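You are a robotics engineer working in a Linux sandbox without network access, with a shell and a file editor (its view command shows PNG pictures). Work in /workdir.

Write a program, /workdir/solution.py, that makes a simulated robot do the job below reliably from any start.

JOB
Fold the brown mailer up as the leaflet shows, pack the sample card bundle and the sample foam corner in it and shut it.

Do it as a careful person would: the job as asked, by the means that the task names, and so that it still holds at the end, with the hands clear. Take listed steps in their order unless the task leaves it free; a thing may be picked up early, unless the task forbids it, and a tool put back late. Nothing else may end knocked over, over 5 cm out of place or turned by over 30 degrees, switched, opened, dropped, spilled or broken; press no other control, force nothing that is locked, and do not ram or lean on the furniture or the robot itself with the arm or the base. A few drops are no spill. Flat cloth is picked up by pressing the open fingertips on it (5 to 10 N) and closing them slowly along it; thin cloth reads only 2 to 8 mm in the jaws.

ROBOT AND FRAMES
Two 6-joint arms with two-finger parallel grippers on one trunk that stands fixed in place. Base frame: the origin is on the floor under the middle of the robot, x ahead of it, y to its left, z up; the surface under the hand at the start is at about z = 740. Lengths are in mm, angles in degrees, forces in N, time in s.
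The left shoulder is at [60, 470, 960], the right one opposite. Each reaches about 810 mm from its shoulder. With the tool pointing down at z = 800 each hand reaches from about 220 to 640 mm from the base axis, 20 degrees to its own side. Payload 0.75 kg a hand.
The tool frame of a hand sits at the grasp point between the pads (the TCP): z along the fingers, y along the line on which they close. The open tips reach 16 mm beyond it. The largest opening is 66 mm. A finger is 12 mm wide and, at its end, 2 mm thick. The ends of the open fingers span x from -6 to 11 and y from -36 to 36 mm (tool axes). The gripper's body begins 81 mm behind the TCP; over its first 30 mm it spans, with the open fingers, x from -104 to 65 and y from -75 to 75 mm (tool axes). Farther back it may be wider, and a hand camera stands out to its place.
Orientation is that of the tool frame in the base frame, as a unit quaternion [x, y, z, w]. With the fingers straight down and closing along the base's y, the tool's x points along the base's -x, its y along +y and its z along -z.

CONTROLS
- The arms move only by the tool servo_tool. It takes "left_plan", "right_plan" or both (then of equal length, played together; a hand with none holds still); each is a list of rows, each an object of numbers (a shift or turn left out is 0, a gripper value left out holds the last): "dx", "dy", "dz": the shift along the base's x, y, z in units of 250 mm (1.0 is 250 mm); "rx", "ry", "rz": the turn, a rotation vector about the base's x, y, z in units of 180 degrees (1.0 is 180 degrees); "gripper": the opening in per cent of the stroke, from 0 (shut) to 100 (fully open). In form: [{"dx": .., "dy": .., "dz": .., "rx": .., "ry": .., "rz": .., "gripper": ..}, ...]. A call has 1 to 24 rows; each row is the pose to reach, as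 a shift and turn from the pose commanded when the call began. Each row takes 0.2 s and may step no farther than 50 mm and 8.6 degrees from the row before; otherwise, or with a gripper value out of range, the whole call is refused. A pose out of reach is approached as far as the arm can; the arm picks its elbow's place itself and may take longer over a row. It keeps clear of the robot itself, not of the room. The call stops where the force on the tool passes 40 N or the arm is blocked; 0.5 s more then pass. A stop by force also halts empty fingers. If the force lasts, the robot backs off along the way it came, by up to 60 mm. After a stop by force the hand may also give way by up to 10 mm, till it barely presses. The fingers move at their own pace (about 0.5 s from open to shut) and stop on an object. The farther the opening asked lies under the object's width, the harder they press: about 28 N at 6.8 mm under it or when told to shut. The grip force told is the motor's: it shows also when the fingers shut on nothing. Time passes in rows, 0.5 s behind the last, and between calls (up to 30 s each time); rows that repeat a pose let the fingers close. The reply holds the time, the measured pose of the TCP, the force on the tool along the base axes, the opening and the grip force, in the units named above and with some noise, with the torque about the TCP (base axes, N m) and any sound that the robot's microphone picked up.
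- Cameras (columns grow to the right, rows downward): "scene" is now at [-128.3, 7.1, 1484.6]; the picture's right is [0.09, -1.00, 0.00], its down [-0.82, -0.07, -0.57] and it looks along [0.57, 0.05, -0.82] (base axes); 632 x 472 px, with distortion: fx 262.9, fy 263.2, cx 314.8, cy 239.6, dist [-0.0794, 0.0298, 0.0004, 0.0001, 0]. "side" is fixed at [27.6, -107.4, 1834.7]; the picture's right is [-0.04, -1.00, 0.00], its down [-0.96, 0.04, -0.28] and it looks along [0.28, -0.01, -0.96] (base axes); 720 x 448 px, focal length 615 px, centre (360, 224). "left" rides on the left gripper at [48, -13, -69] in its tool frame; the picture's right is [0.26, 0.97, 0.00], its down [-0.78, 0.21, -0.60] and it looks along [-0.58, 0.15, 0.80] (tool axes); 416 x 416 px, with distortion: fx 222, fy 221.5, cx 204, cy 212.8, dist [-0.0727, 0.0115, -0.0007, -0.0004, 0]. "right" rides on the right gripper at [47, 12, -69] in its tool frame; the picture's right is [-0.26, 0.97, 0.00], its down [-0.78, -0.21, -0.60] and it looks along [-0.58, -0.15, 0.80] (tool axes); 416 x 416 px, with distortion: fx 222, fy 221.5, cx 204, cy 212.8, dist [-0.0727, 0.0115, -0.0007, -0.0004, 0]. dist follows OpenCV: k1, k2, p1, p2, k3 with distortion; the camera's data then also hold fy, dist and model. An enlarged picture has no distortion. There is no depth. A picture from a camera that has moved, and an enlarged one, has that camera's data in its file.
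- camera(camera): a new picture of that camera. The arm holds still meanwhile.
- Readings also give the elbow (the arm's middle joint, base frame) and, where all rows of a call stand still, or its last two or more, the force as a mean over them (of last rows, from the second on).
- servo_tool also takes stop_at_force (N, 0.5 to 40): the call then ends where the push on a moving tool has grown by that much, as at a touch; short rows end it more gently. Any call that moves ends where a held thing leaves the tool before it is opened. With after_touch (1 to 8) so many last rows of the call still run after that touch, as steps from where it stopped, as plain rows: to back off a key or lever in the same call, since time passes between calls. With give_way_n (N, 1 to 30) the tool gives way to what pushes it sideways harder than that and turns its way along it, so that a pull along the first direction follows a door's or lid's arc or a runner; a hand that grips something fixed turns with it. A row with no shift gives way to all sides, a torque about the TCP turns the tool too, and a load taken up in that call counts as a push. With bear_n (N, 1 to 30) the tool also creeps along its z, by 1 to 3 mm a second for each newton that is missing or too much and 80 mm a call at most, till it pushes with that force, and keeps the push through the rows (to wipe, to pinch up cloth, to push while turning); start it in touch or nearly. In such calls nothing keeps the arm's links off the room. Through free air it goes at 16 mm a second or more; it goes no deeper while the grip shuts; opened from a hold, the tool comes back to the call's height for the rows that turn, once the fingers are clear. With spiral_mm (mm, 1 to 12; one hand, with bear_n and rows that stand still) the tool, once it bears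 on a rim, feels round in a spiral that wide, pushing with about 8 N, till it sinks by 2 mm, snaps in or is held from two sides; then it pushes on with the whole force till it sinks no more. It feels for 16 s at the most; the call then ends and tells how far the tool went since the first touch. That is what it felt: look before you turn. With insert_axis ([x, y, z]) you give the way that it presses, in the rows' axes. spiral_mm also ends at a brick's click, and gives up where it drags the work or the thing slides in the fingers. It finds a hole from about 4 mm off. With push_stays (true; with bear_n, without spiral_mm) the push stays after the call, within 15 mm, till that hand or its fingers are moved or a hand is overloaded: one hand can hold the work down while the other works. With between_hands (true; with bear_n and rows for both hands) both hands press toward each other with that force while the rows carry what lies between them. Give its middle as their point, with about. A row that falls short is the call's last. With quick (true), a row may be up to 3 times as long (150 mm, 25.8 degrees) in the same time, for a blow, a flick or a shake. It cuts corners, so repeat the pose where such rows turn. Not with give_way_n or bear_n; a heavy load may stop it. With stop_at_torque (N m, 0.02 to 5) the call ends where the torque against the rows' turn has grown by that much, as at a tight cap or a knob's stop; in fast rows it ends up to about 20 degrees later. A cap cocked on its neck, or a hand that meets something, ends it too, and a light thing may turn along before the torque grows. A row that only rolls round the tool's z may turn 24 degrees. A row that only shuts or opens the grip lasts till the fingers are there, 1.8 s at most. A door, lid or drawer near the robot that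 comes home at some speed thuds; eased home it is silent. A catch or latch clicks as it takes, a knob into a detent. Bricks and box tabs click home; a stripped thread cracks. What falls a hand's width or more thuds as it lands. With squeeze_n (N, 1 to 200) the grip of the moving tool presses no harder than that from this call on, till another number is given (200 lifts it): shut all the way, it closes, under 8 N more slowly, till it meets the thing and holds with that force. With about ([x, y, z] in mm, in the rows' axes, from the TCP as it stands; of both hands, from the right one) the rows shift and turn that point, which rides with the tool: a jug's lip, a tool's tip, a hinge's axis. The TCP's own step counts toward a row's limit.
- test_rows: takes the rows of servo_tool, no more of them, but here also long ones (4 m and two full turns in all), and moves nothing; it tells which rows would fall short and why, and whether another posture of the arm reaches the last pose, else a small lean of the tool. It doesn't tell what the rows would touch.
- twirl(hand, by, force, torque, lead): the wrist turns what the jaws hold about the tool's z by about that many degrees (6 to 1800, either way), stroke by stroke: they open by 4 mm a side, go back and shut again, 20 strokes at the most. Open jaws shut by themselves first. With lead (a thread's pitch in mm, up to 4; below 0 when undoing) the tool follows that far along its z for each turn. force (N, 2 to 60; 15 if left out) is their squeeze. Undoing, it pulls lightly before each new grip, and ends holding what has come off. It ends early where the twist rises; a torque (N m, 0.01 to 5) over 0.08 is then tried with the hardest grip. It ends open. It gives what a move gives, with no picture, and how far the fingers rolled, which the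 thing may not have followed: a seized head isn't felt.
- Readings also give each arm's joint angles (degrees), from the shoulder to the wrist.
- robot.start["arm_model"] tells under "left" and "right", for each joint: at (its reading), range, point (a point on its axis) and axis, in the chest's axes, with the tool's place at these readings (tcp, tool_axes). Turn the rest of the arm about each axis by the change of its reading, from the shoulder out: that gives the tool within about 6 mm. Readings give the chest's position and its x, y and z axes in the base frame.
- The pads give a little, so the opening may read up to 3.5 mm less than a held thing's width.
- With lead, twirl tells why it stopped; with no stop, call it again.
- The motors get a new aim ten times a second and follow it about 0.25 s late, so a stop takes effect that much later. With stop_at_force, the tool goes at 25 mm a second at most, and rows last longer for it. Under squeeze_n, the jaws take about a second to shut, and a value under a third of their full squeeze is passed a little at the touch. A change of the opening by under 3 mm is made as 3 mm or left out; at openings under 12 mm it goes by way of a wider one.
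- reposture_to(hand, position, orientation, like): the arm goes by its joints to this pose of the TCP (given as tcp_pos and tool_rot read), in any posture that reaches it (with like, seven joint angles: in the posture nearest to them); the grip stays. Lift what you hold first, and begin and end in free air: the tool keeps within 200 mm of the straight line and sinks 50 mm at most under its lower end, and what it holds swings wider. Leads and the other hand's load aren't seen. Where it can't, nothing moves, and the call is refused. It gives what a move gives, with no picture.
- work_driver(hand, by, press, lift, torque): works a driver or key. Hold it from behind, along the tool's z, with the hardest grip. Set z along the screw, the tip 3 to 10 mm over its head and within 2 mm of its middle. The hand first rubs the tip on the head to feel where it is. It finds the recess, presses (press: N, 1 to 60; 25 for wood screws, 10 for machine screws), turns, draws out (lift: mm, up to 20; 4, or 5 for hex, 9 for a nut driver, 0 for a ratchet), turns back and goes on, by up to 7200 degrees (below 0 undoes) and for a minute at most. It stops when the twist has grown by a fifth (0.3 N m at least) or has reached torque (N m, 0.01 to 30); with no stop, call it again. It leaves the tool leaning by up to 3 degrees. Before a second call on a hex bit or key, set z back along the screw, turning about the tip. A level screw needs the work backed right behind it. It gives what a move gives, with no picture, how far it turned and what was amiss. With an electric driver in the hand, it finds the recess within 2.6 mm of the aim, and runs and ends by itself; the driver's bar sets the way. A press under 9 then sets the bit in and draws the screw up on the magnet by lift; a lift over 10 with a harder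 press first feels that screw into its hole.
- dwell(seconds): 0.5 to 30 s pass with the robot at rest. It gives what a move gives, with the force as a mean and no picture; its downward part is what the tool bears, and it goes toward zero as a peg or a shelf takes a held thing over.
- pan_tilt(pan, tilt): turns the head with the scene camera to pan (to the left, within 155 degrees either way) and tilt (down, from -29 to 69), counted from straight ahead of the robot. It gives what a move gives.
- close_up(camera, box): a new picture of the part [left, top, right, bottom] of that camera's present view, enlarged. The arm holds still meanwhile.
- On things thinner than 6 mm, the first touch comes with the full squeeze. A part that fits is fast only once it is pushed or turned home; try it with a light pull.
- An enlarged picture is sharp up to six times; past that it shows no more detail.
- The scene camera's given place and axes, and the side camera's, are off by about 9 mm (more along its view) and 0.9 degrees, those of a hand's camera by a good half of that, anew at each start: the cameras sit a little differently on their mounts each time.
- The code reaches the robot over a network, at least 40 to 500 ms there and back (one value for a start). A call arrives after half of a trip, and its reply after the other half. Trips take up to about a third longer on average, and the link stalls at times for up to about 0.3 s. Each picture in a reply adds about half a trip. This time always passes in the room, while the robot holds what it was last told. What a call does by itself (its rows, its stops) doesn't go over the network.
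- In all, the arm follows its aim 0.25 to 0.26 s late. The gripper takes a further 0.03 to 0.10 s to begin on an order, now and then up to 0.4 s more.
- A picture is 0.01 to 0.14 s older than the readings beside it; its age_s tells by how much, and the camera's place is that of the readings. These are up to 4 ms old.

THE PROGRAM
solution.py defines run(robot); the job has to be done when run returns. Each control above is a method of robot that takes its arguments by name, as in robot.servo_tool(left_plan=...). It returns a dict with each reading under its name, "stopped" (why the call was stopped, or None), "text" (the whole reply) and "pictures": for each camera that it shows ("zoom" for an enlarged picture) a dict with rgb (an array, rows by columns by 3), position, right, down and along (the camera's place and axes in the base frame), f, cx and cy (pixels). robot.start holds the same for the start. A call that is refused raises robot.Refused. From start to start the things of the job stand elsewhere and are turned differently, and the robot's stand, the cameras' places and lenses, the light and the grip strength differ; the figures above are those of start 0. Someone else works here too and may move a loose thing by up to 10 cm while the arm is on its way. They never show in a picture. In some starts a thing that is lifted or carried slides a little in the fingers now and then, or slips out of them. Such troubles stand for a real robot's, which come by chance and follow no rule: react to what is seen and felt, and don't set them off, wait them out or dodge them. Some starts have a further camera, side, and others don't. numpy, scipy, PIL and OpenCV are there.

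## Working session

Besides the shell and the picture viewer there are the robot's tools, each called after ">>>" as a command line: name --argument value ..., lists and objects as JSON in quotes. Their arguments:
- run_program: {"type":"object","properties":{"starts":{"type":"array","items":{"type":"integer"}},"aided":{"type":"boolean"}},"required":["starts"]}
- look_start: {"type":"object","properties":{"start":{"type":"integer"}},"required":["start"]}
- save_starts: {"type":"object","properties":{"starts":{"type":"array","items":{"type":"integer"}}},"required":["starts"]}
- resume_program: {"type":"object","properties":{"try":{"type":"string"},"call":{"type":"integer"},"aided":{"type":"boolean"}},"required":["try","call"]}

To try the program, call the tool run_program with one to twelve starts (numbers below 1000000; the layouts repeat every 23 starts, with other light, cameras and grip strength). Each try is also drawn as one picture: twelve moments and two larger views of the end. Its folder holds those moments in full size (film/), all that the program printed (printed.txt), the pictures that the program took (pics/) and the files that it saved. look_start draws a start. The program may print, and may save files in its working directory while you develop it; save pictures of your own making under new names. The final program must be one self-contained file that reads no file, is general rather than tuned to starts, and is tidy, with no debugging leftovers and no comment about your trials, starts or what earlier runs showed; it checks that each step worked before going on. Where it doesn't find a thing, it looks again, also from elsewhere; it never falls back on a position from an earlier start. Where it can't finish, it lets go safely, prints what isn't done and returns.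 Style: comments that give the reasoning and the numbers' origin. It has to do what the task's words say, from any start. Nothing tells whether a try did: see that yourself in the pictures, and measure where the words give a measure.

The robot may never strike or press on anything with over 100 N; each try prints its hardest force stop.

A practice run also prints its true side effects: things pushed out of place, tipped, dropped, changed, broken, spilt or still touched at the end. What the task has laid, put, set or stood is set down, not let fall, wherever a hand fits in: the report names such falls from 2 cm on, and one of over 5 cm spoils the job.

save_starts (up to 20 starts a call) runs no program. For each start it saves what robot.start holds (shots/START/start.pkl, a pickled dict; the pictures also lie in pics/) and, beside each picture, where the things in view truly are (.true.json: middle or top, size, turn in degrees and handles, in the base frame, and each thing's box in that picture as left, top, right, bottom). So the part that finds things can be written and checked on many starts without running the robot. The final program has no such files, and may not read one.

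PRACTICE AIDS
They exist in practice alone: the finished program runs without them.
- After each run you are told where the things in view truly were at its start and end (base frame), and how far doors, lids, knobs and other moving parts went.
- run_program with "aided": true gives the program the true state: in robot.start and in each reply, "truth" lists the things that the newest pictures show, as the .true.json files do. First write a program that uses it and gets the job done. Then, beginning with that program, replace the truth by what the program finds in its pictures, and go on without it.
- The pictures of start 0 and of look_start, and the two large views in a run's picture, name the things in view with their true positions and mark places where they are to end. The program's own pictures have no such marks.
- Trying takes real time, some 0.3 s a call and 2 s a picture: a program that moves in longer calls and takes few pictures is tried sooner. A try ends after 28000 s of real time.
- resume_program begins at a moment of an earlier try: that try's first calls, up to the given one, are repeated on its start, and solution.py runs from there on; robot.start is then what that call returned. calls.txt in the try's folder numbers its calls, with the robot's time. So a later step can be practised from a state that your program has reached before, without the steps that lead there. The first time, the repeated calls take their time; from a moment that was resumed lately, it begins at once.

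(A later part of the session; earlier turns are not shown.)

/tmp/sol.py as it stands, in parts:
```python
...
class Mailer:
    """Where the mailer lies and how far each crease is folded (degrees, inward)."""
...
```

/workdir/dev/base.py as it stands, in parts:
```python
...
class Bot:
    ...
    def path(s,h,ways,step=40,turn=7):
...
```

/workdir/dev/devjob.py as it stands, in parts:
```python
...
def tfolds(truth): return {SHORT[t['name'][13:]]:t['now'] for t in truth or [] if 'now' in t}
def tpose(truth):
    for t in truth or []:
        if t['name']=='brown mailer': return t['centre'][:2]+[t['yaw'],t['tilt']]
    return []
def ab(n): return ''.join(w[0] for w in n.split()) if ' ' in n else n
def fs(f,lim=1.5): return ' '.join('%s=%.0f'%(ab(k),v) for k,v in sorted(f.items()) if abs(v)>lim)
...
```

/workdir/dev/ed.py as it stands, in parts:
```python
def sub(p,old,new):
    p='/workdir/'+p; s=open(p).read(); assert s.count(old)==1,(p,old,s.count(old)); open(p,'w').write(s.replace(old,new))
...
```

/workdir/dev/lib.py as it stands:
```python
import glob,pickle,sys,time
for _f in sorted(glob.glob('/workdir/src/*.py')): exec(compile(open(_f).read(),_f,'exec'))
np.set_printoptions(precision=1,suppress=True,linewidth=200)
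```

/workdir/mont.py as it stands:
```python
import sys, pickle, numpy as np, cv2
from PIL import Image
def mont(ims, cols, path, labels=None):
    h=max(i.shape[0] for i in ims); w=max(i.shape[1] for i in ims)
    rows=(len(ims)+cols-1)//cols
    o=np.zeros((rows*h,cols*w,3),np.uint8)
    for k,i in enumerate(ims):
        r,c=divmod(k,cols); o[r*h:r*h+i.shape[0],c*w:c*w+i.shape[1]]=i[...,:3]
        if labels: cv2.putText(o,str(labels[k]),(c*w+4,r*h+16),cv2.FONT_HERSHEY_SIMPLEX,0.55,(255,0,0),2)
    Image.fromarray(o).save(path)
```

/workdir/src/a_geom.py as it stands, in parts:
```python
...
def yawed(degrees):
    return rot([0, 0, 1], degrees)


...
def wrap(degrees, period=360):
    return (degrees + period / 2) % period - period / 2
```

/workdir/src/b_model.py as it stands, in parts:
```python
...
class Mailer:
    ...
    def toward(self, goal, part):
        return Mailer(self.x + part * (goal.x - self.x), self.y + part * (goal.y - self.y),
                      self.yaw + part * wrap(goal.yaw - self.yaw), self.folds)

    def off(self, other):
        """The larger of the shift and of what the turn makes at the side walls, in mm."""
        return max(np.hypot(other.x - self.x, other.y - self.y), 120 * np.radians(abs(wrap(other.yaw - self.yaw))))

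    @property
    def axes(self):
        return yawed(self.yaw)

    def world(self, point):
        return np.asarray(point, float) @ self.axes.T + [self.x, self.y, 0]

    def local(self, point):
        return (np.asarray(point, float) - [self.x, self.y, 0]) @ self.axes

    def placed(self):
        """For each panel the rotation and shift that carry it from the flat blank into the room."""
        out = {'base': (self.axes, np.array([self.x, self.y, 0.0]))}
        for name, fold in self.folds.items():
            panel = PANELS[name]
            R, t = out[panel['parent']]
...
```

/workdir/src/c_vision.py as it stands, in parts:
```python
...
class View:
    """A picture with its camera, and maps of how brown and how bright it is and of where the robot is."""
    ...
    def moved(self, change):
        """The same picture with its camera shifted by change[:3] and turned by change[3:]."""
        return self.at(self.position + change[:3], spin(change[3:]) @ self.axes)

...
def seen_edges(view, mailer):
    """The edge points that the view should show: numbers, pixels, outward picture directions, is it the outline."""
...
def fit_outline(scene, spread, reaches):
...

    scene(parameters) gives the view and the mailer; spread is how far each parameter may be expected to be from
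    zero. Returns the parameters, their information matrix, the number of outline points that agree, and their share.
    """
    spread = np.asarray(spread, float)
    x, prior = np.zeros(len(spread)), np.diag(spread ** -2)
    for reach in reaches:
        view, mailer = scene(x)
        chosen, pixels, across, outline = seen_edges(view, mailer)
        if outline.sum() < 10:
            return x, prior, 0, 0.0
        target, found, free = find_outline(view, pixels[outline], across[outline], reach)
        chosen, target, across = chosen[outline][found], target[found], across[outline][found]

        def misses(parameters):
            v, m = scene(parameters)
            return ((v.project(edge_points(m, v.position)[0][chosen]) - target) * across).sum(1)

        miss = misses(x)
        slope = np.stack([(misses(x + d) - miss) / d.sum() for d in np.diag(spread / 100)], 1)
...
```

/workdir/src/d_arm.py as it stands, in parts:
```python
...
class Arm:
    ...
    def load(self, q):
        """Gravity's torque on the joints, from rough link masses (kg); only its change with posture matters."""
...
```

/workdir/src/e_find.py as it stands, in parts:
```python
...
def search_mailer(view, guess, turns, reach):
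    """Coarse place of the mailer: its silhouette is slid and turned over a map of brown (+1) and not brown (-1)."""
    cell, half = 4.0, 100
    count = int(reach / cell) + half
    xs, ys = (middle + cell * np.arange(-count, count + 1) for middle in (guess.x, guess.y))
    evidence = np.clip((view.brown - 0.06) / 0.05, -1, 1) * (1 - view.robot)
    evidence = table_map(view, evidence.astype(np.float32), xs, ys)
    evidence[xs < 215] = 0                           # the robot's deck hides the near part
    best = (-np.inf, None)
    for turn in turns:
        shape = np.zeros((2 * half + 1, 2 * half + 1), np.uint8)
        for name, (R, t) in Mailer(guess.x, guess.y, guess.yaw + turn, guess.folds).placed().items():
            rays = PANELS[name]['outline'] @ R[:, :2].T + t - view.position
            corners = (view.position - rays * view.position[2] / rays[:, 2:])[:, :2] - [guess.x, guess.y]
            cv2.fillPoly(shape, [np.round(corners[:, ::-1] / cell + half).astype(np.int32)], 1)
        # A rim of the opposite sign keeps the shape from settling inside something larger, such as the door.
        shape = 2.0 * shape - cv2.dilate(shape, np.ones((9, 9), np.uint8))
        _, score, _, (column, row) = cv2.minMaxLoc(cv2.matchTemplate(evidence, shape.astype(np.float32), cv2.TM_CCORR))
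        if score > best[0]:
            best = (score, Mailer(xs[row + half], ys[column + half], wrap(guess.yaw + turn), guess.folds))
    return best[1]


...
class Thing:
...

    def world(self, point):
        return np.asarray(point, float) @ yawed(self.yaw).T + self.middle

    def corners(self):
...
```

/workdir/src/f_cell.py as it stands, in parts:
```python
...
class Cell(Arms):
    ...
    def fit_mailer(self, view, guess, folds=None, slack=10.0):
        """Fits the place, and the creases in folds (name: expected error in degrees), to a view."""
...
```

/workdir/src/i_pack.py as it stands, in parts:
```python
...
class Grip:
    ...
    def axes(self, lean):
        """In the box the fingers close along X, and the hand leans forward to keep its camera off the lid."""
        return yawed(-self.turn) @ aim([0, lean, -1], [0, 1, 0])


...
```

View /workdir/v/a.png

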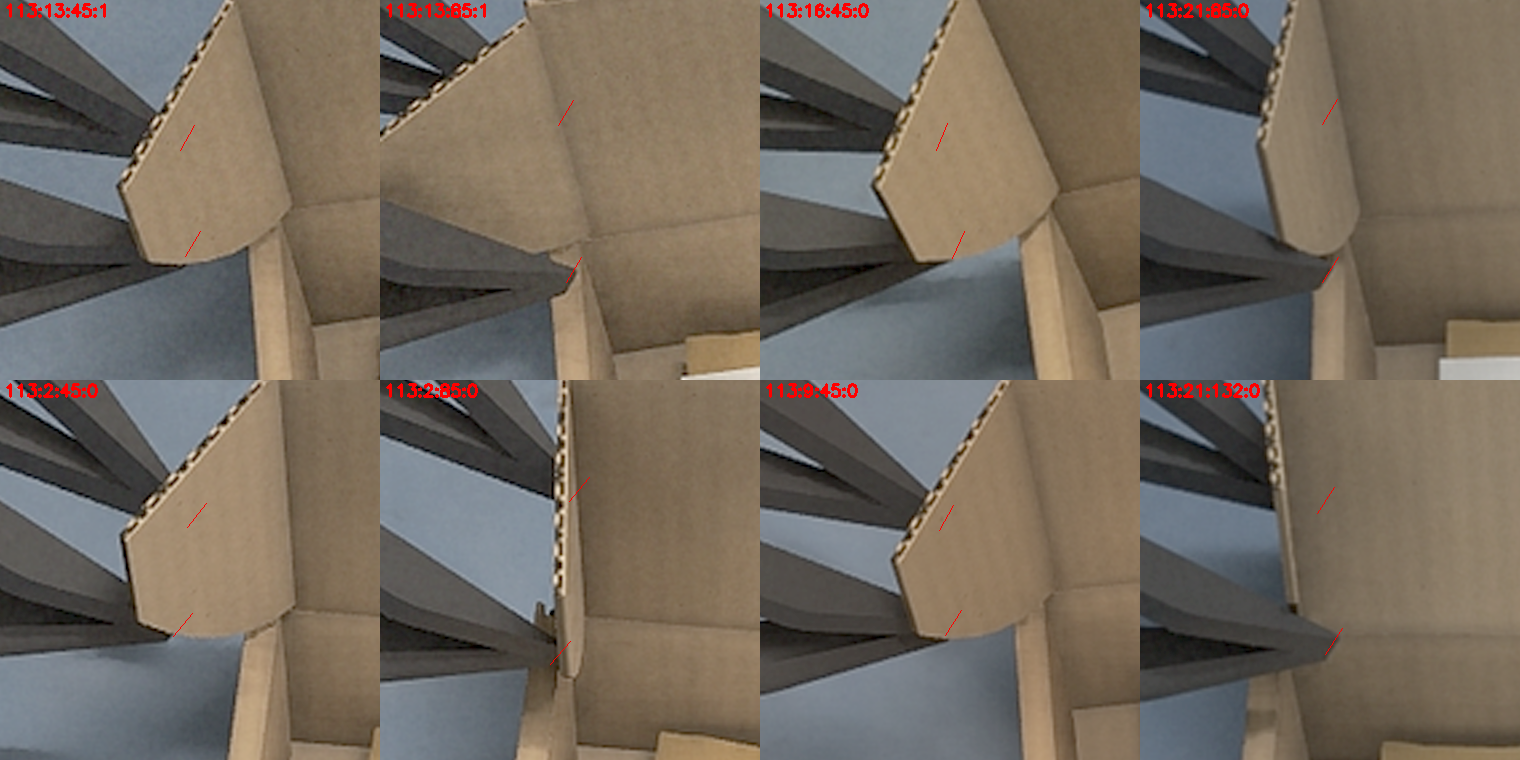

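```bash
cd /workdir; cat > dev/t71.py <<'EOF'
import sys,pickle,glob,numpy as np
sys.path.insert(0,'/workdir/dev'); sys.path.insert(0,'/workdir')
from devjob import *
# collects looks at the finished box
out=[]
for d in sorted(glob.glob('/workdir/runs/1[01][0-9]_start*')):
    try: L=pickle.load(open(d+'/log.pkl','rb')); room=pickle.load(open(sorted(glob.glob(d+'/ck_*.pkl'))[-1],'rb'))['job']['room']
    except Exception: continue
    gauge=[]
    for k,(c,p) in enumerate(L):
        if not p['tag'].startswith('look') or c!='scene_zoom' or not p.get('truth'): continue
        f=tfolds(p['truth']); tp=tpose(p['truth'])
        if not tp or min(f.get('left top',90),f.get('right top',90))<85 or p['guess'][3]['left top']<80 or tp[3]>8: continue
        if out and out[-1]['d']==d and out[-1]['tp']==tp and p['n']-out[-1]['p']['n']<3: continue
        ck=d+'/ck_%d.pkl'%p['n']
        out.append(dict(d=d,p={k:v for k,v in p.items() if k not in('state','mounts','errors')},room=room,tp=tp,f=f))
pickle.dump(out,open('/workdir/v/boxlooks.pkl','wb')); print(len(out))
import collections; print(collections.Counter(o['d'][14:] for o in out))
for o in out:
    if o['d'][-11:] in('113_start15','113_start18','113_start12'): g=o['p']['guess'][3]; print(o['d'][-7:],o['p']['n'],{ab(k):round(g[k]) for k in('back','lid','flap','left wing','right wing')},fs({k:v for k,v in o['f'].items() if k in('back','lid','flap','left wing','right wing')},-1))
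EOF
python3 dev/t71.py
```

```text
257
Counter({'110_start8': 21, '113_start21': 21, '113_start16': 14, '113_start18': 14, '110_start0': 12, '110_start10': 12, '110_start7': 12, '113_start13': 12, '102_start2': 11, '110_start1': 11, '113_start5': 11, '110_start17': 10, '113_start12': 10, '113_start15': 10, '113_start19': 10, '109_start17': 9, '111_start3': 9, '113_start14': 9, '113_start2': 9, '113_start20': 9, '113_start9': 9, '110_start4': 8, '112_start0': 3, '101_start2': 1})
start12 608 {'back': 90, 'lid': 0, 'flap': 3, 'lw': 77, 'rw': -1} lw=77 rw=-3
start12 618 {'back': 88, 'lid': -1, 'flap': 2, 'lw': 77, 'rw': -1} lw=76 rw=-3
start12 631 {'back': 88, 'lid': 0, 'flap': 2, 'lw': 77, 'rw': -1} back=89 flap=0 lw=76 lid=-2 rw=-3
start12 649 {'back': 88, 'lid': 0, 'flap': 2, 'lw': 77, 'rw': -1} lw=76 rw=-3
start12 668 {'back': 88, 'lid': 0, 'flap': 2, 'lw': 77, 'rw': -1} lw=76 rw=-3
start12 682 {'back': 88, 'lid': 0, 'flap': 2, 'lw': 77, 'rw': -1} back=89 flap=0 lw=76 lid=-2 rw=-3
start12 695 {'back': 87, 'lid': 1, 'flap': 2, 'lw': 77, 'rw': -1} lw=76 rw=-3
start12 730 {'back': 87, 'lid': 1, 'flap': 2, 'lw': 77, 'rw': 93} lw=76 rw=97
start12 782 {'back': 88, 'lid': -3, 'flap': 64, 'lw': 100, 'rw': 108} lw=104 rw=96
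start12 826 {'back': 90, 'lid': 90, 'flap': 90, 'lw': 100, 'rw': 108} lw=103 rw=96
start15 525 {'back': 90, 'lid': 0, 'flap': 1, 'lw': 11, 'rw': 0} lw=10 rw=-1
start15 535 {'back': 88, 'lid': 0, 'flap': 1, 'lw': 11, 'rw': 0} lw=10 rw=-1
start15 549 {'back': 88, 'lid': 1, 'flap': 1, 'lw': 11, 'rw': 0} lw=10 rw=-1
start15 560 {'back': 88, 'lid': 1, 'flap': 1, 'lw': 11, 'rw': 0} back=89 flap=0 lw=10 lid=-1 rw=-1
start15 578 {'back': 88, 'lid': 1, 'flap': 1, 'lw': 11, 'rw': 0} lw=10 rw=-1
start15 590 {'back': 88, 'lid': 1, 'flap': 1, 'lw': 11, 'rw': 0} back=89 flap=0 lw=10 lid=-1 rw=-1
start15 603 {'back': 88, 'lid': 1, 'flap': 1, 'lw': 11, 'rw': 0} lw=10 rw=-1
start15 638 {'back': 88, 'lid': 1, 'flap': 1, 'lw': 11, 'rw': 0} lw=10 rw=21
start15 651 {'back': 84, 'lid': 12, 'flap': 1, 'lw': 11, 'rw': 19} lw=10 rw=21
start15 661 {'back': 75, 'lid': 21, 'flap': 1, 'lw': 11, 'rw': 19} lw=10 rw=21
start18 525 {'back': 90, 'lid': 5, 'flap': 0, 'lw': 72, 'rw': 3} lw=72 rw=-1
start18 535 {'back': 82, 'lid': 8, 'flap': -2, 'lw': 72, 'rw': 3} lw=72 rw=-1
start18 545 {'back': 74, 'lid': 15, 'flap': -1, 'lw': 72, 'rw': 3} lw=72 rw=-1
start18 558 {'back': 66, 'lid': 22, 'flap': 1, 'lw': 72, 'rw': 3} back=89 flap=0 lw=72 lid=-3 rw=-1
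start18 576 {'back': 66, 'lid': 23, 'flap': 1, 'lw': 72, 'rw': 3} lw=72 rw=-1
start18 593 {'back': 65, 'lid': 23, 'flap': 1, 'lw': 72, 'rw': 3} back=89 flap=0 lw=72 lid=-2 rw=-1
start18 606 {'back': 66, 'lid': 23, 'flap': 1, 'lw': 72, 'rw': 3} lw=72 rw=-1
start18 616 {'back': 65, 'lid': 24, 'flap': 1, 'lw': 72, 'rw': 3} lw=72 rw=-1
start18 641 {'back': 65, 'lid': 24, 'flap': 1, 'lw': 72, 'rw': 3} lw=72 rw=-2
start18 651 {'back': 76, 'lid': 18, 'flap': -5, 'lw': 72, 'rw': 5} lw=72 rw=-2
start18 661 {'back': 68, 'lid': 21, 'flap': 0, 'lw': 72, 'rw': 5} lw=72 rw=-2
start18 686 {'back': 66, 'lid': 23, 'flap': 1, 'lw': 72, 'rw': 5} lw=72 rw=-2
start18 696 {'back': 75, 'lid': 18, 'flap': -6, 'lw': 72, 'rw': 5} lw=72 rw=-2
start18 706 {'back': 67, 'lid': 21, 'flap': 0, 'lw': 72, 'rw': 5} lw=72 rw=-2
```

```bash
cd /workdir; cat dev/ed.py dev/lib.py dev/mk.sh dev/mm.sh; cp -r src /tmp/src_113; cat src/i_pack.py
```

```text
def sub(p,old,new):
    p='/workdir/'+p; s=open(p).read(); assert s.count(old)==1,(p,old,s.count(old)); open(p,'w').write(s.replace(old,new))
def span(p,a,b,new):
    p='/workdir/'+p; s=open(p).read(); i=s.index(a); k=s.index(b,i) if b else len(s); open(p,'w').write(s[:i]+new+s[k:])
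A,B,C,D,E,F,G,H,I,J=['src/'+n+'.py' for n in 'a_geom b_model c_vision d_arm e_find f_cell g_hands h_fold i_pack j_job'.split()]
import glob,pickle,sys,time
for _f in sorted(glob.glob('/workdir/src/*.py')): exec(compile(open(_f).read(),_f,'exec'))
np.set_printoptions(precision=1,suppress=True,linewidth=200)
#!/bin/bash
# mk.sh "args of go"
printf "import sys; sys.path.insert(0,'/workdir/dev')\nfrom go import *\ndef run(robot): go(robot,$1)\n" > /workdir/solution.py
#!/bin/bash
# mm.sh "{'try:ck':(first,last),...}" [more args]
printf "import sys; sys.path.insert(0,'/workdir/dev')\nfrom go import *\ndef run(robot): multi(robot,$1)\n" > /workdir/solution.py


# ---------------------------------------------------------------- packing
class Grip:
    """A way to take a thing and lay it in the box: the spot gripped, in the thing's own frame, and where it goes."""

    def __init__(self, spot, place, turn):
        self.spot, self.place, self.turn = np.array([*spot, 0.0]), place, turn

    def axes(self, lean):
        """In the box the fingers close along X, and the hand leans forward to keep its camera off the lid."""
        return yawed(-self.turn) @ aim([0, lean, -1], [0, 1, 0])


LEAN = 0.28
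# For each thing: the hand, the width gripped, the squeeze in N (foam dents easily) and the two grips that fit the box.
PACKING = {'card bundle': ('left', 52, 14, [Grip((0, 0), (-24, 0), 0), Grip((0, 0), (-24, 0), 180)]),
           'foam corner': ('right', 24, 7, [Grip((-23, 10), (33, -7), 0), Grip((10, -23), (33, 6), -90)])}
SURE = 0.66                          # a picture of the thing matches better than this; anything else matches worse
LIKELY = 0.55                        # enough close by, where the fingers hide a part and nothing else is in question


class Packer(Folder):
    def find(self, name):
        """Looks over the whole table, then closely at the best match; the arms stand aside for a second look."""
        for aside in (0, 1):
            view = self.close_up(np.array([[x, y, 0] for x in (220, 700) for y in (-520, 520)]))
            thing = find_thing(view, name, np.array([450, 0, 0]), (230, 540))
            view = self.close_up(thing.middle + [[-90, -90, 0], [90, 90, 0], [-90, 90, 0], [90, -90, 0]])
            thing = find_thing(view, name, thing.middle, (21, 21))
            if thing.match > SURE:
                return thing
            self.swing(**{hand: Way(REST[hand] + [-40, -130 * SIDE[hand], 60], DOWN) for hand in HANDS})
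        self.rest(*HANDS)
        return None

    def grip_way(self, thing, grip, lean, lift, opening=None, push=(0, 0, 0)):
        R = yawed(thing.yaw) @ grip.axes(lean)
        return Way(thing.world(grip.spot) + (4 + lift) * UP - R @ TIP, R, opening, push)

    def haul(self, thing, goal, grip, lean, lift):
        """The easiest level way from one place of a thing to another, turning either way round: margin and poses."""
        hand, turn, options = PACKING[thing.name][0], wrap(goal.yaw - thing.yaw), []
        for turn in (turn, turn - 360 * np.sign(turn)):
            for delay in (1, 2.5):
                count = int(max(abs(turn) / 8, np.linalg.norm(goal.middle - thing.middle) / 30, 2))
                ways = [self.grip_way(Thing(thing.name, *(thing.middle + part * (goal.middle - thing.middle))[:2],
                                            thing.yaw + turn * part ** delay), grip, lean, lift) for part in np.linspace(0, 1, count + 1)]
                options.append((self.comfort(hand, [self.grip_way(thing, grip, lean, 0)] + ways) - abs(turn) / 60 - delay / 2, ways))
        return max(options, key=lambda option: option[0])

    def holds(self, name):
        hand, width = PACKING[name][:2]
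        return 0.4 * width < self.arm[hand].width < width + 5

    def pick(self, thing, grip, lean):
        """Takes a thing off the table after a last look from the hand; False if it has gone or is not in the jaws."""
        hand, width, squeeze, _ = PACKING[thing.name]
        opening = min(OPEN, width + 22)
        above = Grip((0, 0), grip.place, grip.turn)      # from over its middle, no finger hides the thing
        self.swing(**{hand: self.grip_way(thing, above, lean, 130, OPEN)})
        self.go(hand, self.grip_way(thing, above, lean, 60))
        seen = find_thing(self.hand_view(hand), thing.name, thing.middle, (30, 30), looks=hues)
        turn = wrap(seen.yaw - thing.yaw, 180 if thing.name == 'card bundle' else 360)
        self.say('pick', thing.name, seen.middle - thing.middle, turn, seen.match)
        if seen.match < LIKELY or np.linalg.norm(seen.middle - thing.middle) > 20 or abs(turn) > 15:
            return False
        thing.middle, thing.yaw = seen.middle, thing.yaw + turn
        self.go(hand, self.grip_way(thing, grip, lean, 40))
        self.settle(hand, self.grip_way(thing, grip, lean, 22, opening), 1.2)
        self.touch(hand, self.grip_way(thing, grip, lean, 0))
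        self.touch(hand, self.grip_way(thing, grip, lean, 0, 0), squeeze_n=squeeze)
        self.say('gripped', self.arm[hand].width, self.where(hand))
        return self.holds(thing.name)

    def carry(self, name, ways, step=25):
        """Takes a thing along; False if it has left the jaws or has met something. A little sliding does no harm."""
        hand = PACKING[name][0]
        for _ in range(3):
            arrived = self.go(hand, *ways, step=step, free=False, carrying=True)
            if arrived or not self.holds(name) or 'left the tool' not in self.stopped:
                return arrived and self.holds(name)
            ways = ways[np.argmin([np.linalg.norm(way.p - self.arm[hand].pose()[0]) for way in ways]):]
        return False

    def set_down(self, thing, grip, lean, opening):
        """Lowers what the hand holds onto the table or the box's floor and opens; False if it did not get there."""
        hand = PACKING[thing.name][0]
        self.carry(thing.name, [self.grip_way(thing, grip, lean, 2, push=-2 * UP)], 9)
        self.say('down', self.arm[hand].width, self.where(hand))
        if self.where(hand)[2] > 14:
            return False
        self.shift(hand, 0 * UP, opening, free=False)
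        self.shift(hand, 25 * UP, free=False, step=9, squeeze_n=200)
        return True

    def lift_off(self, hand):
        """Straight up from whatever the hand did, sideways out from before the lid, and to rest."""
        if self.where(hand)[2] < 100:
            self.shift(hand, 0 * UP, OPEN, free=False, squeeze_n=200)
            self.shift(hand, (115 - self.where(hand)[2]) * UP, free=False, step=20)
        if abs(self.where(hand)[0]) < 200:
            self.shift(hand, [0, min(-50 - self.where(hand)[1], 0), 10])
            self.shift(hand, [SIDE[hand] * 240 - self.where(hand)[0], 0, 0])
        self.rest(hand)

    def park(self, thing, spots):
        """Lays a thing down on the handiest of some free spots, turned so that it is easy to take again."""
        hand, _, _, grips = PACKING[thing.name]
        options = []
        for lean in (LEAN, 0.6, -0.3):
            for grip in grips:
                for spot in spots:
                    # The hand's camera points forward and outward, 60 degrees from where it points in the box.
                    goal = Thing(thing.name, *spot, grip.turn - 90 - 60 * SIDE[hand])
                    margin, ways = self.haul(thing, goal, grip, lean, 14)
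                    options.append((min(margin, 10) - 2 * (lean != LEAN), ways, goal, grip, lean))
        margin, ways, goal, grip, lean = max(options, key=lambda option: option[0])
        self.say('park', thing.name, margin, goal.middle, lean)
        if margin < -12:
            raise Failed(f'the {thing.name} is out of reach')
        if self.pick(thing, grip, lean):
            if self.carry(thing.name, self.haul(thing, goal, grip, lean, 14)[1]):
                self.set_down(goal, grip, lean, OPEN)
        self.lift_off(hand)

    def in_box(self, name, place, turn):
        return Thing(name, *self.mailer.world([*place, 0])[:2], self.mailer.yaw + turn)

    def ways_into_box(self, thing, grip):
        """Low over the table to the side of the box, so that a slip is no fall, and only then up and over the wall."""
        hand = PACKING[thing.name][0]
        goal = self.in_box(thing.name, grip.place, grip.turn)
        beside = self.in_box(thing.name, (SIDE[hand] * 285, -8), grip.turn)
        margin, ways = self.haul(thing, beside, grip, LEAN, 14)
        near = self.in_box(thing.name, (SIDE[hand] * 160, -8), grip.turn)
        # A lid wing that is folded in stands over the side wall, so the way leads round in front of it.
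        detour = [(SIDE[hand] * X, -50) for X in (128, 45) if self.mailer.folds[f'{hand} wing'] > 15]
        high = [near] + [self.in_box(thing.name, place, grip.turn) for place in detour] + [goal]
        return margin, ways, [self.grip_way(near, grip, LEAN, 14)] + [self.grip_way(t, grip, LEAN, 78) for t in high], goal

    def load(self, thing):
        """One attempt to lay a thing in the box; True if it was let go there."""
        hand, width, _, grips = PACKING[thing.name]
        margin, grip = max(((self.ways_into_box(thing, grip)[0], grip) for grip in grips), key=lambda option: option[0])
        self.say('load', thing.name, margin)
        if margin < -5:
            self.park(thing, self.free_spots(thing, self.mailer.world([[x, y, 0] for x in (-230, 0, 230) for y in (-60, 60)])))
            return False
        if self.pick(thing, grip, LEAN) and self.carry(thing.name, self.ways_into_box(thing, grip)[1]):
            self.look()
            _, low, high, goal = self.ways_into_box(thing, grip)
            if self.carry(thing.name, low[-1:] + high):
                self.note('over')
                if self.set_down(goal, grip, LEAN, width + 7):
                    self.shift(hand, 75 * UP, step=20)
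                    return True
            if self.holds(thing.name):
                # Something is in the way: back to the table, so that nothing falls.
                self.shift(hand, max(90 - self.where(hand)[2], 0) * UP, free=False)
                self.carry(thing.name, high[-2::-1] + low[-1:])
        self.lift_off(hand)
        return False

    def inspect(self, hand, name):
        """Looks into the box with a hand's camera."""
        R = aim([0, LEAN, -1], [0, 1, 0])
        if abs(self.where(hand)[0]) > 100:
            self.swing(**{hand: self.way([SIDE[hand] * 230, -50, 115], R, OPEN)})
            self.go(hand, self.way([SIDE[hand] * 20, -50, 115], R))
        self.go(hand, self.way([SIDE[hand] * 20, -12, 105], R, OPEN))
        return find_thing(self.hand_view(hand), name, self.mailer.world([0, 0, 0]), (66, 66), top=THICK + BOARD, ground=CARD, looks=hues)

    def make_room(self, bundle):
        """Pushes the bundle to the left; the open fingers could not put it that near the wall."""
        X, Y, _ = self.mailer.local(bundle.middle)

        def at(x, z):
            return self.way([x, np.clip(Y, -8, 3), z], aim([0, LEAN, -1], [0, 1, 0]), 0)

        self.go('left', at(X + 42, 100), at(X + 42, 30))
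        self.touch('left', at(X + 42, 9), at(-12, 9))
        self.note('pushed')
        self.touch('left', at(-4, 12))
        self.go('left', at(-4, 110))

    def is_inside(self, thing):
        return thing.match > LIKELY and (np.abs(self.mailer.local(thing.corners())[:, :2]) < [92, 62]).all()

    def free_spots(self, thing, keep_off):
        """The nearest few spots on the thing's side of the table that are clear of some points and of the leaflet."""
        s = -SIDE[PACKING[thing.name][0]]
        spots = np.array([(x, s * y, 0) for x in range(290, 600, 40) for y in range(200, 520, 40)], float)
        room = np.array([min(np.linalg.norm((keep_off - spot)[:, :2], axis=1).min() - 105, self.room.off_leaflet(spot) - 120,
                             depth_in(self.room.table, spot)[0] - 65, 0) for spot in spots])
        cost = np.linalg.norm(spots - thing.middle, axis=1) + np.linalg.norm(spots - [380, s * 400, 0], axis=1) - 10 * room
        return spots[np.argsort(cost)[:4], :2]

    def put_aside(self, name, keep_off):
        """Moves a thing if it lies within 40 mm of where the mailer will be; on a crowded table less must do."""
        for gap in (40, 8, 8, 8, 8, 8):
            thing = self.find(name)
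            if thing is None:
                raise Failed(f'the {name} was not found')
            if np.linalg.norm((keep_off[:, None] - thing.corners())[..., :2], axis=2).min() > gap:
                return
            self.park(thing, self.free_spots(thing, keep_off))
        raise Failed(f'the {name} could not be put out of the way')

    def pack(self, name):
        """Gets a thing into the box and returns it as seen there."""
        hand = PACKING[name][0]
        for _ in range(7):
            self.look()
            thing = self.find(name)
            if thing and not self.is_inside(thing):
                if not self.load(thing):
                    continue
            thing = self.inspect(hand, name)
            self.say('inspected', self.mailer.local(thing.middle), wrap(thing.yaw - self.mailer.yaw), thing.match)
            if self.is_inside(thing):
                return thing
            self.lift_off(hand)
        raise Failed(f'the {name} is not in the box')
```

```bash
cd /workdir/dev; cat > /tmp/e1.py <<'EOF'
from ed import *
sub(B,'''    def world(self, point):
        return np.asarray(point, float) @ self.axes.T + [self.x, self.y, 0]
''','''    @property
    def boxed(self):
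        """With both double walls rolled in, the front half is rigid and gives the place whatever the lid does."""
        return all(self.folds[f'{hand} top'] + self.folds[f'{hand} inner'] > 160 for hand in HANDS)

    def world(self, point):
        return np.asarray(point, float) @ self.axes.T + [self.x, self.y, 0]
''')
sub(C,'''        chosen, pixels, across, outline = seen_edges(view, mailer)
        if outline.sum() < 10:''','''        chosen, pixels, across, outline = seen_edges(view, mailer)
        if mailer.boxed:
            outline &= EDGE_PLACE[chosen, 1] < 25
        if outline.sum() < 10:''')
sub(E,'''        _, score, _, (column, row) = cv2.minMaxLoc(cv2.matchTemplate(evidence, shape.astype(np.float32), cv2.TM_CCORR))
''','''        if guess.boxed:
            shape *= np.tensordot(yawed(guess.yaw + turn)[:2, 1], np.indices(shape.shape) - half, 1) * cell < 60
        _, score, _, (column, row) = cv2.minMaxLoc(cv2.matchTemplate(evidence, shape.astype(np.float32), cv2.TM_CCORR))
''')
EOF
PYTHONPATH=. python3 /tmp/e1.py; cat > t72.py <<'EOF'
import sys,pickle,glob,numpy as np,collections
sys.path.insert(0,'/workdir/dev'); sys.path.insert(0,'/workdir')
from devjob import *
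from multiprocessing import Pool
O=pickle.load(open('/workdir/v/boxlooks.pkl','rb'))
def one(o):
    p=o['p']; v=View(p,p.get('gains',(1,1,1))).moved(p['scene_error']); g=Mailer(*p['guess']).but({'back':89})
    if abs(g.folds['lid'])<30 and o['f'].get('lid',0)<30: g.folds['lid']=0
    j=object.__new__(Cell); found=search_mailer(v,g,range(-44,45,4),130); m,c,s=j.fit_mailer(v,found,None,6); m,c,s=j.fit_mailer(v,m,None,4)
    tp=o['tp']; return o['d'][14:],p['n'],np.array([found.x-tp[0],found.y-tp[1],wrap(found.yaw-tp[2])]),np.array([m.x-tp[0],m.y-tp[1],wrap(m.yaw-tp[2])]),c,s,m
R=Pool(4).map(one,O); pickle.dump([r[-1] for r in R],open('/workdir/v/boxposes.pkl','wb'))
by=collections.defaultdict(list)
for r in R: by[r[0]].append(r)
for d,rs in by.items():
    med=np.median([r[3] for r in rs],0); print(d,med,'coarse max',np.abs([r[2]-med for r in rs]).max(0),'fine max',np.abs([r[3]-med for r in rs]).max(0),'n',min(r[4] for r in rs),'share %.2f'%min(r[5] for r in rs),[(r[1],np.round(r[3]-med).tolist()) for r in rs if np.abs(r[3]-med).max()>3])
EOF
nproc; python3 t72.py
```

```text
2
101_start2 [ 4.6  0.5 -0.2] coarse max [0.2 2.9 1.7] fine max [0. 0. 0.] n 83 share 0.41 []
102_start2 [5.1 0.2 0.1] coarse max [115.   32.4  44.6] fine max [112.1  29.8  43.6] n 13 share 0.09 [(616, [112.0, -30.0, 44.0])]
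109_start17 [ 3.5 -1.  -0. ] coarse max [7.1 4.  4.1] fine max [0.7 0.1 0.1] n 61 share 0.40 []
110_start0 [-3.3 -5.  -0.6] coarse max [130.7  41.2  39.5] fine max [131.   43.4  36.8] n 10 share 0.08 [(623, [104.0, 42.0, -37.0]), (657, [131.0, 24.0, -25.0]), (701, [131.0, 23.0, -24.0]), (743, [106.0, 43.0, -37.0])]
110_start1 [-1.  -1.4 -0.6] coarse max [124.4  37.   41.2] fine max [127.1  44.6  42.6] n 10 share 0.08 [(611, [104.0, 33.0, -43.0]), (643, [127.0, 26.0, -29.0]), (655, [114.0, 45.0, -39.0]), (684, [103.0, 40.0, -40.0])]
110_start10 [ 4.2 -0.2  0.1] coarse max [143.1  43.   39.9] fine max [139.3  53.6  40.7] n 11 share 0.08 [(626, [120.0, 54.0, -41.0]), (661, [139.0, 6.0, -19.0]), (675, [137.0, -5.0, -20.0])]
110_start17 [ 4.3 -0.2 -0.1] coarse max [126.8   8.8  24.4] fine max [118.    9.2  23.5] n 31 share 0.20 [(596, [117.0, 9.0, -23.0]), (625, [118.0, 9.0, -23.0])]
110_start4 [4.1 0.9 0.7] coarse max [122.6  38.2  39.5] fine max [126.2  40.8  39.7] n 16 share 0.12 [(590, [126.0, -41.0, 40.0]), (622, [109.0, 8.0, -26.0])]
110_start7 [110.5   3.4 -12.3] coarse max [109.3  37.4  48.3] fine max [109.5  43.8  46.1] n 6 share 0.05 [(532, [-110.0, -5.0, 12.0]), (542, [-109.0, -5.0, 12.0]), (555, [-109.0, -5.0, 12.0]), (573, [-109.0, -5.0, 12.0]), (585, [-109.0, -5.0, 12.0]), (598, [11.0, 44.0, -29.0]), (629, [20.0, 26.0, -18.0]), (641, [1.0, -31.0, 46.0]), (675, [15.0, 25.0, -19.0]), (701, [-1.0, 21.0, -31.0]), (747, [7.0, 5.0, -12.0]), (759, [10.0, 12.0, -13.0])]
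110_start8 [14.1 -1.7 -1.1] coarse max [113.2  40.1  40.9] fine max [115.6  50.4  39.7] n 3 share 0.03 [(518, [-14.0, -0.0, 0.0]), (528, [-14.0, -0.0, 0.0]), (540, [-14.0, -0.0, 0.0]), (558, [-13.0, 0.0, 0.0]), (570, [-14.0, -0.0, 0.0]), (583, [112.0, -33.0, 40.0]), (613, [116.0, 34.0, -31.0]), (625, [104.0, 49.0, -38.0]), (658, [115.0, 33.0, -31.0]), (671, [104.0, 42.0, -36.0]), (701, [113.0, 50.0, -38.0]), (755, [113.0, 45.0, -33.0]), (792, [-3.0, -2.0, 0.0]), (800, [0.0, 32.0, -18.0]), (812, [-10.0, -3.0, 1.0]), (829, [8.0, 30.0, -25.0]), (841, [-5.0, -3.0, 1.0]), (848, [11.0, 31.0, -20.0]), (860, [-10.0, -2.0, 1.0]), (867, [1.0, 35.0, -13.0])]
111_start3 [-2.4  0.9  0.2] coarse max [118.5  39.   44.2] fine max [127.6  49.1  43.6] n 22 share 0.16 [(639, [128.0, -48.0, 44.0]), (674, [116.0, 49.0, -40.0])]
112_start0 [-3.6 -5.7 -0.2] coarse max [111.9  40.8  42.9] fine max [99.6 36.4 44.9] n 26 share 0.18 [(654, [100.0, 36.0, -45.0])]
113_start12 [ 5.6 -1.   0.3] coarse max [128.7  36.1  39.4] fine max [125.3  40.2  38.2] n 18 share 0.14 [(631, [-11.0, -1.0, 0.0]), (649, [-11.0, 0.0, 2.0]), (682, [-12.0, 0.0, 2.0]), (695, [125.0, -40.0, 38.0]), (730, [124.0, 7.0, -9.0]), (826, [22.0, -2.0, -0.0])]
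113_start13 [111.3  41.1 -33.3] coarse max [111.3  41.1  34. ] fine max [111.8  39.8  34. ] n 9 share 0.07 [(536, [-111.0, -39.0, 34.0]), (546, [-111.0, -39.0, 34.0]), (558, [-111.0, -39.0, 34.0]), (576, [-112.0, -40.0, 34.0]), (587, [-112.0, -40.0, 34.0]), (600, [10.0, 14.0, -6.0]), (633, [11.0, 14.0, -6.0]), (664, [12.0, 18.0, -9.0]), (693, [4.0, -12.0, 6.0]), (721, [1.0, 23.0, -12.0]), (731, [-1.0, 12.0, -11.0]), (762, [9.0, 20.0, -8.0])]
113_start14 [3.1 1.  0. ] coarse max [120.   48.5  40.4] fine max [124.1  58.8  42.2] n 20 share 0.15 [(641, [124.0, 57.0, -38.0]), (675, [116.0, 59.0, -42.0])]
113_start15 [-2.7 -5.  -0.5] coarse max [125.2  41.6  43.9] fine max [129.4  50.7  43.4] n 13 share 0.10 [(603, [128.0, -51.0, 43.0]), (638, [129.0, 13.0, -24.0])]
113_start16 [59.3  1.2 -0.3] coarse max [68.3 50.6 44.4] fine max [70.9 62.2 43.2] n 15 share 0.11 [(613, [-56.0, -0.0, 0.0]), (623, [-57.0, 0.0, -1.0]), (636, [-56.0, 0.0, -0.0]), (654, [53.0, -41.0, 43.0]), (672, [55.0, -41.0, 43.0]), (685, [55.0, -40.0, 42.0]), (698, [67.0, -33.0, 40.0]), (729, [64.0, 55.0, -40.0]), (762, [63.0, 62.0, -42.0]), (772, [71.0, 45.0, -39.0]), (827, [-55.0, -1.0, -0.0]), (837, [-54.0, 0.0, 0.0]), (847, [-57.0, -0.0, -1.0]), (883, [-53.0, 0.0, 1.0])]
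113_start18 [ 6.9 -4.6 -0.7] coarse max [117.1  35.4  44.7] fine max [118.5  36.3  42.9] n 12 share 0.09 [(606, [101.0, 10.0, -26.0]), (616, [104.0, 10.0, -26.0]), (651, [119.0, -36.0, 43.0]), (661, [118.0, -30.0, 41.0]), (696, [117.0, -35.0, 43.0]), (706, [117.0, -31.0, 43.0])]
113_start19 [-2.3 -2.8 -0.4] coarse max [123.6  44.8  40. ] fine max [121.   51.3  39.4] n 18 share 0.14 [(607, [121.0, 51.0, -39.0]), (641, [110.0, 49.0, -38.0])]
113_start2 [ 3.8 -0.3  0.1] coarse max [119.7  43.6  40.9] fine max [125.5  50.4  38.6] n 25 share 0.18 [(592, [125.0, 48.0, -38.0]), (624, [124.0, 50.0, -39.0])]
113_start20 [-0.9 -4.7 -0.6] coarse max [117.   44.3  44.9] fine max [116.8  50.3  45.8] n 24 share 0.17 [(626, [117.0, 49.0, -45.0]), (660, [116.0, 50.0, -46.0])]
113_start21 [112.5  -5.   -0.5] coarse max [118.8  39.9  44.6] fine max [126.7  48.   43.6] n 6 share 0.07 [(565, [-114.0, 0.0, -1.0]), (575, [-115.0, 1.0, 0.0]), (588, [-127.0, 1.0, 1.0]), (606, [16.0, -48.0, 43.0]), (619, [11.0, -35.0, 39.0]), (632, [11.0, -36.0, 39.0]), (665, [1.0, 15.0, -9.0]), (708, [1.0, 7.0, -34.0]), (712, [1.0, 7.0, -34.0]), (724, [19.0, 5.0, 1.0]), (727, [30.0, 7.0, 44.0]), (739, [11.0, -1.0, 1.0]), (751, [12.0, -1.0, 0.0]), (763, [-10.0, -1.0, -35.0]), (775, [-11.0, 3.0, -37.0]), (787, [-16.0, 3.0, -38.0]), (799, [-12.0, -1.0, -40.0]), (845, [-25.0, 6.0, -6.0]), (848, [0.0, -16.0, 0.0]), (863, [-12.0, -17.0, -2.0]), (866, [-8.0, -17.0, 0.0])]
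113_start5 [ 3.4  1.4 -0. ] coarse max [127.1  42.6  39.3] fine max [126.1  53.1  39.6] n 14 share 0.11 [(598, [117.0, 53.0, -40.0]), (632, [126.0, 26.0, -27.0]), (645, [113.0, 52.0, -37.0]), (675, [123.0, 51.0, -36.0])]
113_start9 [3.1 0.1 0. ] coarse max [124.   40.3  44.1] fine max [127.1  44.5  43.4] n 17 share 0.13 [(623, [127.0, -40.0, 37.0]), (656, [112.0, 44.0, -43.0])]
```

```bash
cd /workdir/dev; cat > /tmp/e1.py <<'EOF'
from ed import *
sub(E,'''        shape = 2.0 * shape - cv2.dilate(shape, np.ones((9, 9), np.uint8))
        if guess.boxed:
            shape *= np.tensordot(yawed(guess.yaw + turn)[:2, 1], np.indices(shape.shape) - half, 1) * cell < 60
        _, score, _, (column, row) = cv2.minMaxLoc(cv2.matchTemplate(evidence, shape.astype(np.float32), cv2.TM_CCORR))
''','''        weights = 2.0 * shape - cv2.dilate(shape, np.ones((9, 9), np.uint8))
        if guess.boxed:                              # neither the contents nor the lid count
            toward_lid = cell * np.tensordot(yawed(guess.yaw + turn)[:2, 1], np.indices(shape.shape) - half, 1)
            weights = (weights - cv2.erode(shape, np.ones((9, 9), np.uint8))) * (toward_lid < 60)
        _, score, _, (column, row) = cv2.minMaxLoc(cv2.matchTemplate(evidence, weights.astype(np.float32), cv2.TM_CCORR))
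''')
EOF
PYTHONPATH=. python3 /tmp/e1.py; sed -i 's/Pool(4)/Pool(2)/' t72.py; python3 t72.py | cut -c1-420
```

```text
101_start2 [ 4.6  0.5 -0.2] coarse max [0.2 2.9 1.7] fine max [0. 0. 0.] n 83 share 0.41 []
102_start2 [ 5.1  0.4 -0.2] coarse max [6.9 3.6 7.2] fine max [1.1 0.6 0.6] n 39 share 0.27 []
109_start17 [ 3.5 -1.  -0. ] coarse max [7.1 4.  8.1] fine max [12.4  0.4  2.8] n 52 share 0.26 [(567, [-10.0, 0.0, 3.0]), (579, [-12.0, 0.0, 2.0])]
110_start0 [-3.7 -5.2 -0.1] coarse max [4.4 4.2 8. ] fine max [0.6 0.8 0.7] n 86 share 0.52 []
110_start1 [-1.2 -1.4 -0.6] coarse max [5.4 5.4 7.6] fine max [0.6 1.  0.4] n 48 share 0.42 []
110_start10 [ 4.2 -0.2  0.1] coarse max [11.1  6.2  7.9] fine max [0.9 1.1 0.4] n 79 share 0.51 []
110_start17 [ 4.4 -0.3 -0. ] coarse max [6.6 3.8 7.7] fine max [8.9 0.6 3. ] n 56 share 0.27 [(572, [-9.0, 0.0, 3.0])]
110_start4 [3.8 0.8 0.4] coarse max [6.9 4.2 7.6] fine max [0.6 0.4 0.5] n 68 share 0.40 []
110_start7 [ 1.4 -1.7 -0.5] coarse max [10.6  7.9 12.3] fine max [0.9 1.5 7.1] n 29 share 0.25 [(747, [0.0, 2.0, 7.0])]
110_start8 [ 4.5 -2.5 -1.1] coarse max [20.9 31.4 21.7] fine max [20.  38.2 22.6] n 4 share 0.02 [(558, [-4.0, 1.0, 0.0]), (570, [-3.0, 0.0, -1.0]), (583, [-4.0, 1.0, -0.0]), (613, [5.0, -0.0, 0.0]), (625, [-4.0, 0.0, -0.0]), (658, [9.0, -2.0, 5.0]), (671, [-4.0, 0.0, 0.0]), (701, [-4.0, 1.0, 1.0]), (800, [5.0, 38.0, -10.0]), (822, [7.0, -1.0, 0.0]), (829, [7.0, 36.0, -12.0]), (841, [5.0, -2.0, 1.0]), (848, [9.0, 38.
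111_start3 [-2.5  0.9  0.2] coarse max [6.  5.1 6.8] fine max [15.1  0.4  0.5] n 59 share 0.27 [(639, [-15.0, 0.0, 0.0])]
112_start0 [-3.6 -5.7 -0.1] coarse max [3.9 2.2 4.1] fine max [0.3 0.8 0.2] n 115 share 0.52 []
113_start12 [ 4.3 -0.9  0.3] coarse max [34.1  4.6 23.8] fine max [20.5  7.5 23.2] n 9 share 0.07 [(631, [14.0, 8.0, 23.0]), (668, [-6.0, 0.0, 5.0]), (682, [-9.0, 1.0, 4.0]), (695, [-9.0, 0.0, 4.0]), (730, [-10.0, -1.0, 0.0]), (826, [21.0, -2.0, -0.0])]
113_start13 [-0.   1.8  0.6] coarse max [5.1 4.6 4.1] fine max [0.5 0.6 0.6] n 87 share 0.44 []
113_start14 [3.1 0.9 0.6] coarse max [4.1 5.1 6.4] fine max [0.9 0.8 0.7] n 81 share 0.52 []
113_start15 [-2.8 -4.9 -0.5] coarse max [9.3 4.4 7.9] fine max [0.6 0.8 0.7] n 51 share 0.43 []
113_start16 [ 6.7  0.4 -4.4] coarse max [14.1  7.2 20.6] fine max [ 6.1  6.9 19.6] n 10 share 0.08 [(613, [-5.0, 1.0, 4.0]), (623, [-3.0, -7.0, -20.0]), (636, [-2.0, 1.0, 5.0]), (654, [-1.0, 1.0, 4.0]), (672, [3.0, -0.0, -3.0]), (685, [4.0, -0.0, -3.0]), (698, [3.0, -1.0, -3.0]), (729, [2.0, -1.0, -4.0]), (762, [1.0, 0.0, 5.0]), (772, [-2.0, -7.0, -20.0]), (827, [5.0, -1.0, -0.0]), (837, [-1.0, 1.0, 4.0]), (847, [-4.
113_start18 [ 5.9 -4.5 -0.4] coarse max [ 6.7  6.8 15.9] fine max [ 9.9  5.8 14.9] n 17 share 0.12 [(535, [-10.0, 0.0, 2.0]), (545, [-6.0, 1.0, 4.0]), (558, [2.0, 6.0, 15.0]), (576, [-0.0, -1.0, -3.0]), (593, [0.0, -1.0, -4.0]), (616, [4.0, -1.0, -3.0]), (651, [1.0, -1.0, -3.0]), (661, [-5.0, 0.0, 3.0]), (696, [-0.0, -2.0, -3.0]), (706, [-4.0, -0.0, 3.0])]
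113_start19 [-2.6 -2.9 -0.4] coarse max [4.8 4.5 4.4] fine max [0.7 1.  0.5] n 80 share 0.46 []
113_start2 [ 3.8 -0.3  0.2] coarse max [3.7 4.  7.8] fine max [0.4 0.4 0.7] n 71 share 0.42 []
113_start20 [-1.  -4.9 -0.6] coarse max [3.8 3.9 7.6] fine max [0.3 1.3 0.7] n 95 share 0.51 []
113_start21 [28.2 -3.9 -1.6] coarse max [113.7  10.7  44.8] fine max [113.5  19.5  45.3] n 2 share 0.02 [(565, [-30.0, -1.0, 0.0]), (575, [-27.0, -2.0, -3.0]), (588, [-23.0, -10.0, -23.0]), (606, [-29.0, -0.0, 1.0]), (619, [-40.0, -0.0, 3.0]), (632, [-40.0, -1.0, 3.0]), (665, [-30.0, -0.0, 1.0]), (708, [-29.0, 0.0, 1.0]), (712, [9.0, 4.0, 16.0]), (724, [101.0, 8.0, -8.0]), (727, [113.0, 6.0, 45.0]), (739, [68.0, 1.0,
113_start5 [2.8 0.8 0.3] coarse max [11.6  6.8  8.6] fine max [12.4  0.6  2.3] n 27 share 0.24 [(530, [-12.0, 1.0, 2.0]), (540, [-11.0, 1.0, 2.0]), (632, [4.0, -0.0, 0.0])]
113_start9 [3.1 0.1 0. ] coarse max [4.7 3.6 3.9] fine max [0.5 0.5 0.3] n 83 share 0.48 []
```

```bash
cd /workdir/dev; cat > t73.py <<'EOF'
import sys,pickle,glob,numpy as np
sys.path.insert(0,'/workdir/dev'); sys.path.insert(0,'/workdir')
from devjob import *
from mont import *
O=pickle.load(open('/workdir/v/boxlooks.pkl','rb')); ims=[];tags=[]
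for a in sys.argv[1:]:
    r,n=a.split('@'); o=[o for o in O if o['d'].endswith(r.replace(':','_start')) and o['p']['n']==int(n)][0]; p=o['p']
    v=View(p,p.get('gains',(1,1,1))).moved(p['scene_error']); b=np.clip((v.brown+0.15)/0.4*255,0,255).astype(np.uint8); im=np.dstack([b,b,b]); im[v.robot>0]=im[v.robot>0]//2+np.uint8([120,0,0])
    ims+= [cv2.resize(x,None,fx=.6,fy=.6,interpolation=cv2.INTER_AREA) for x in (p['rgb'],im)]; tags+=[a,'']
mont(ims,4,'/workdir/v/a.png',tags)
EOF
python3 t73.py 113:12@631 113:16@623 113:18@558 113:21@619 113:5@530 113:2@624
```

```text
(no output)
```

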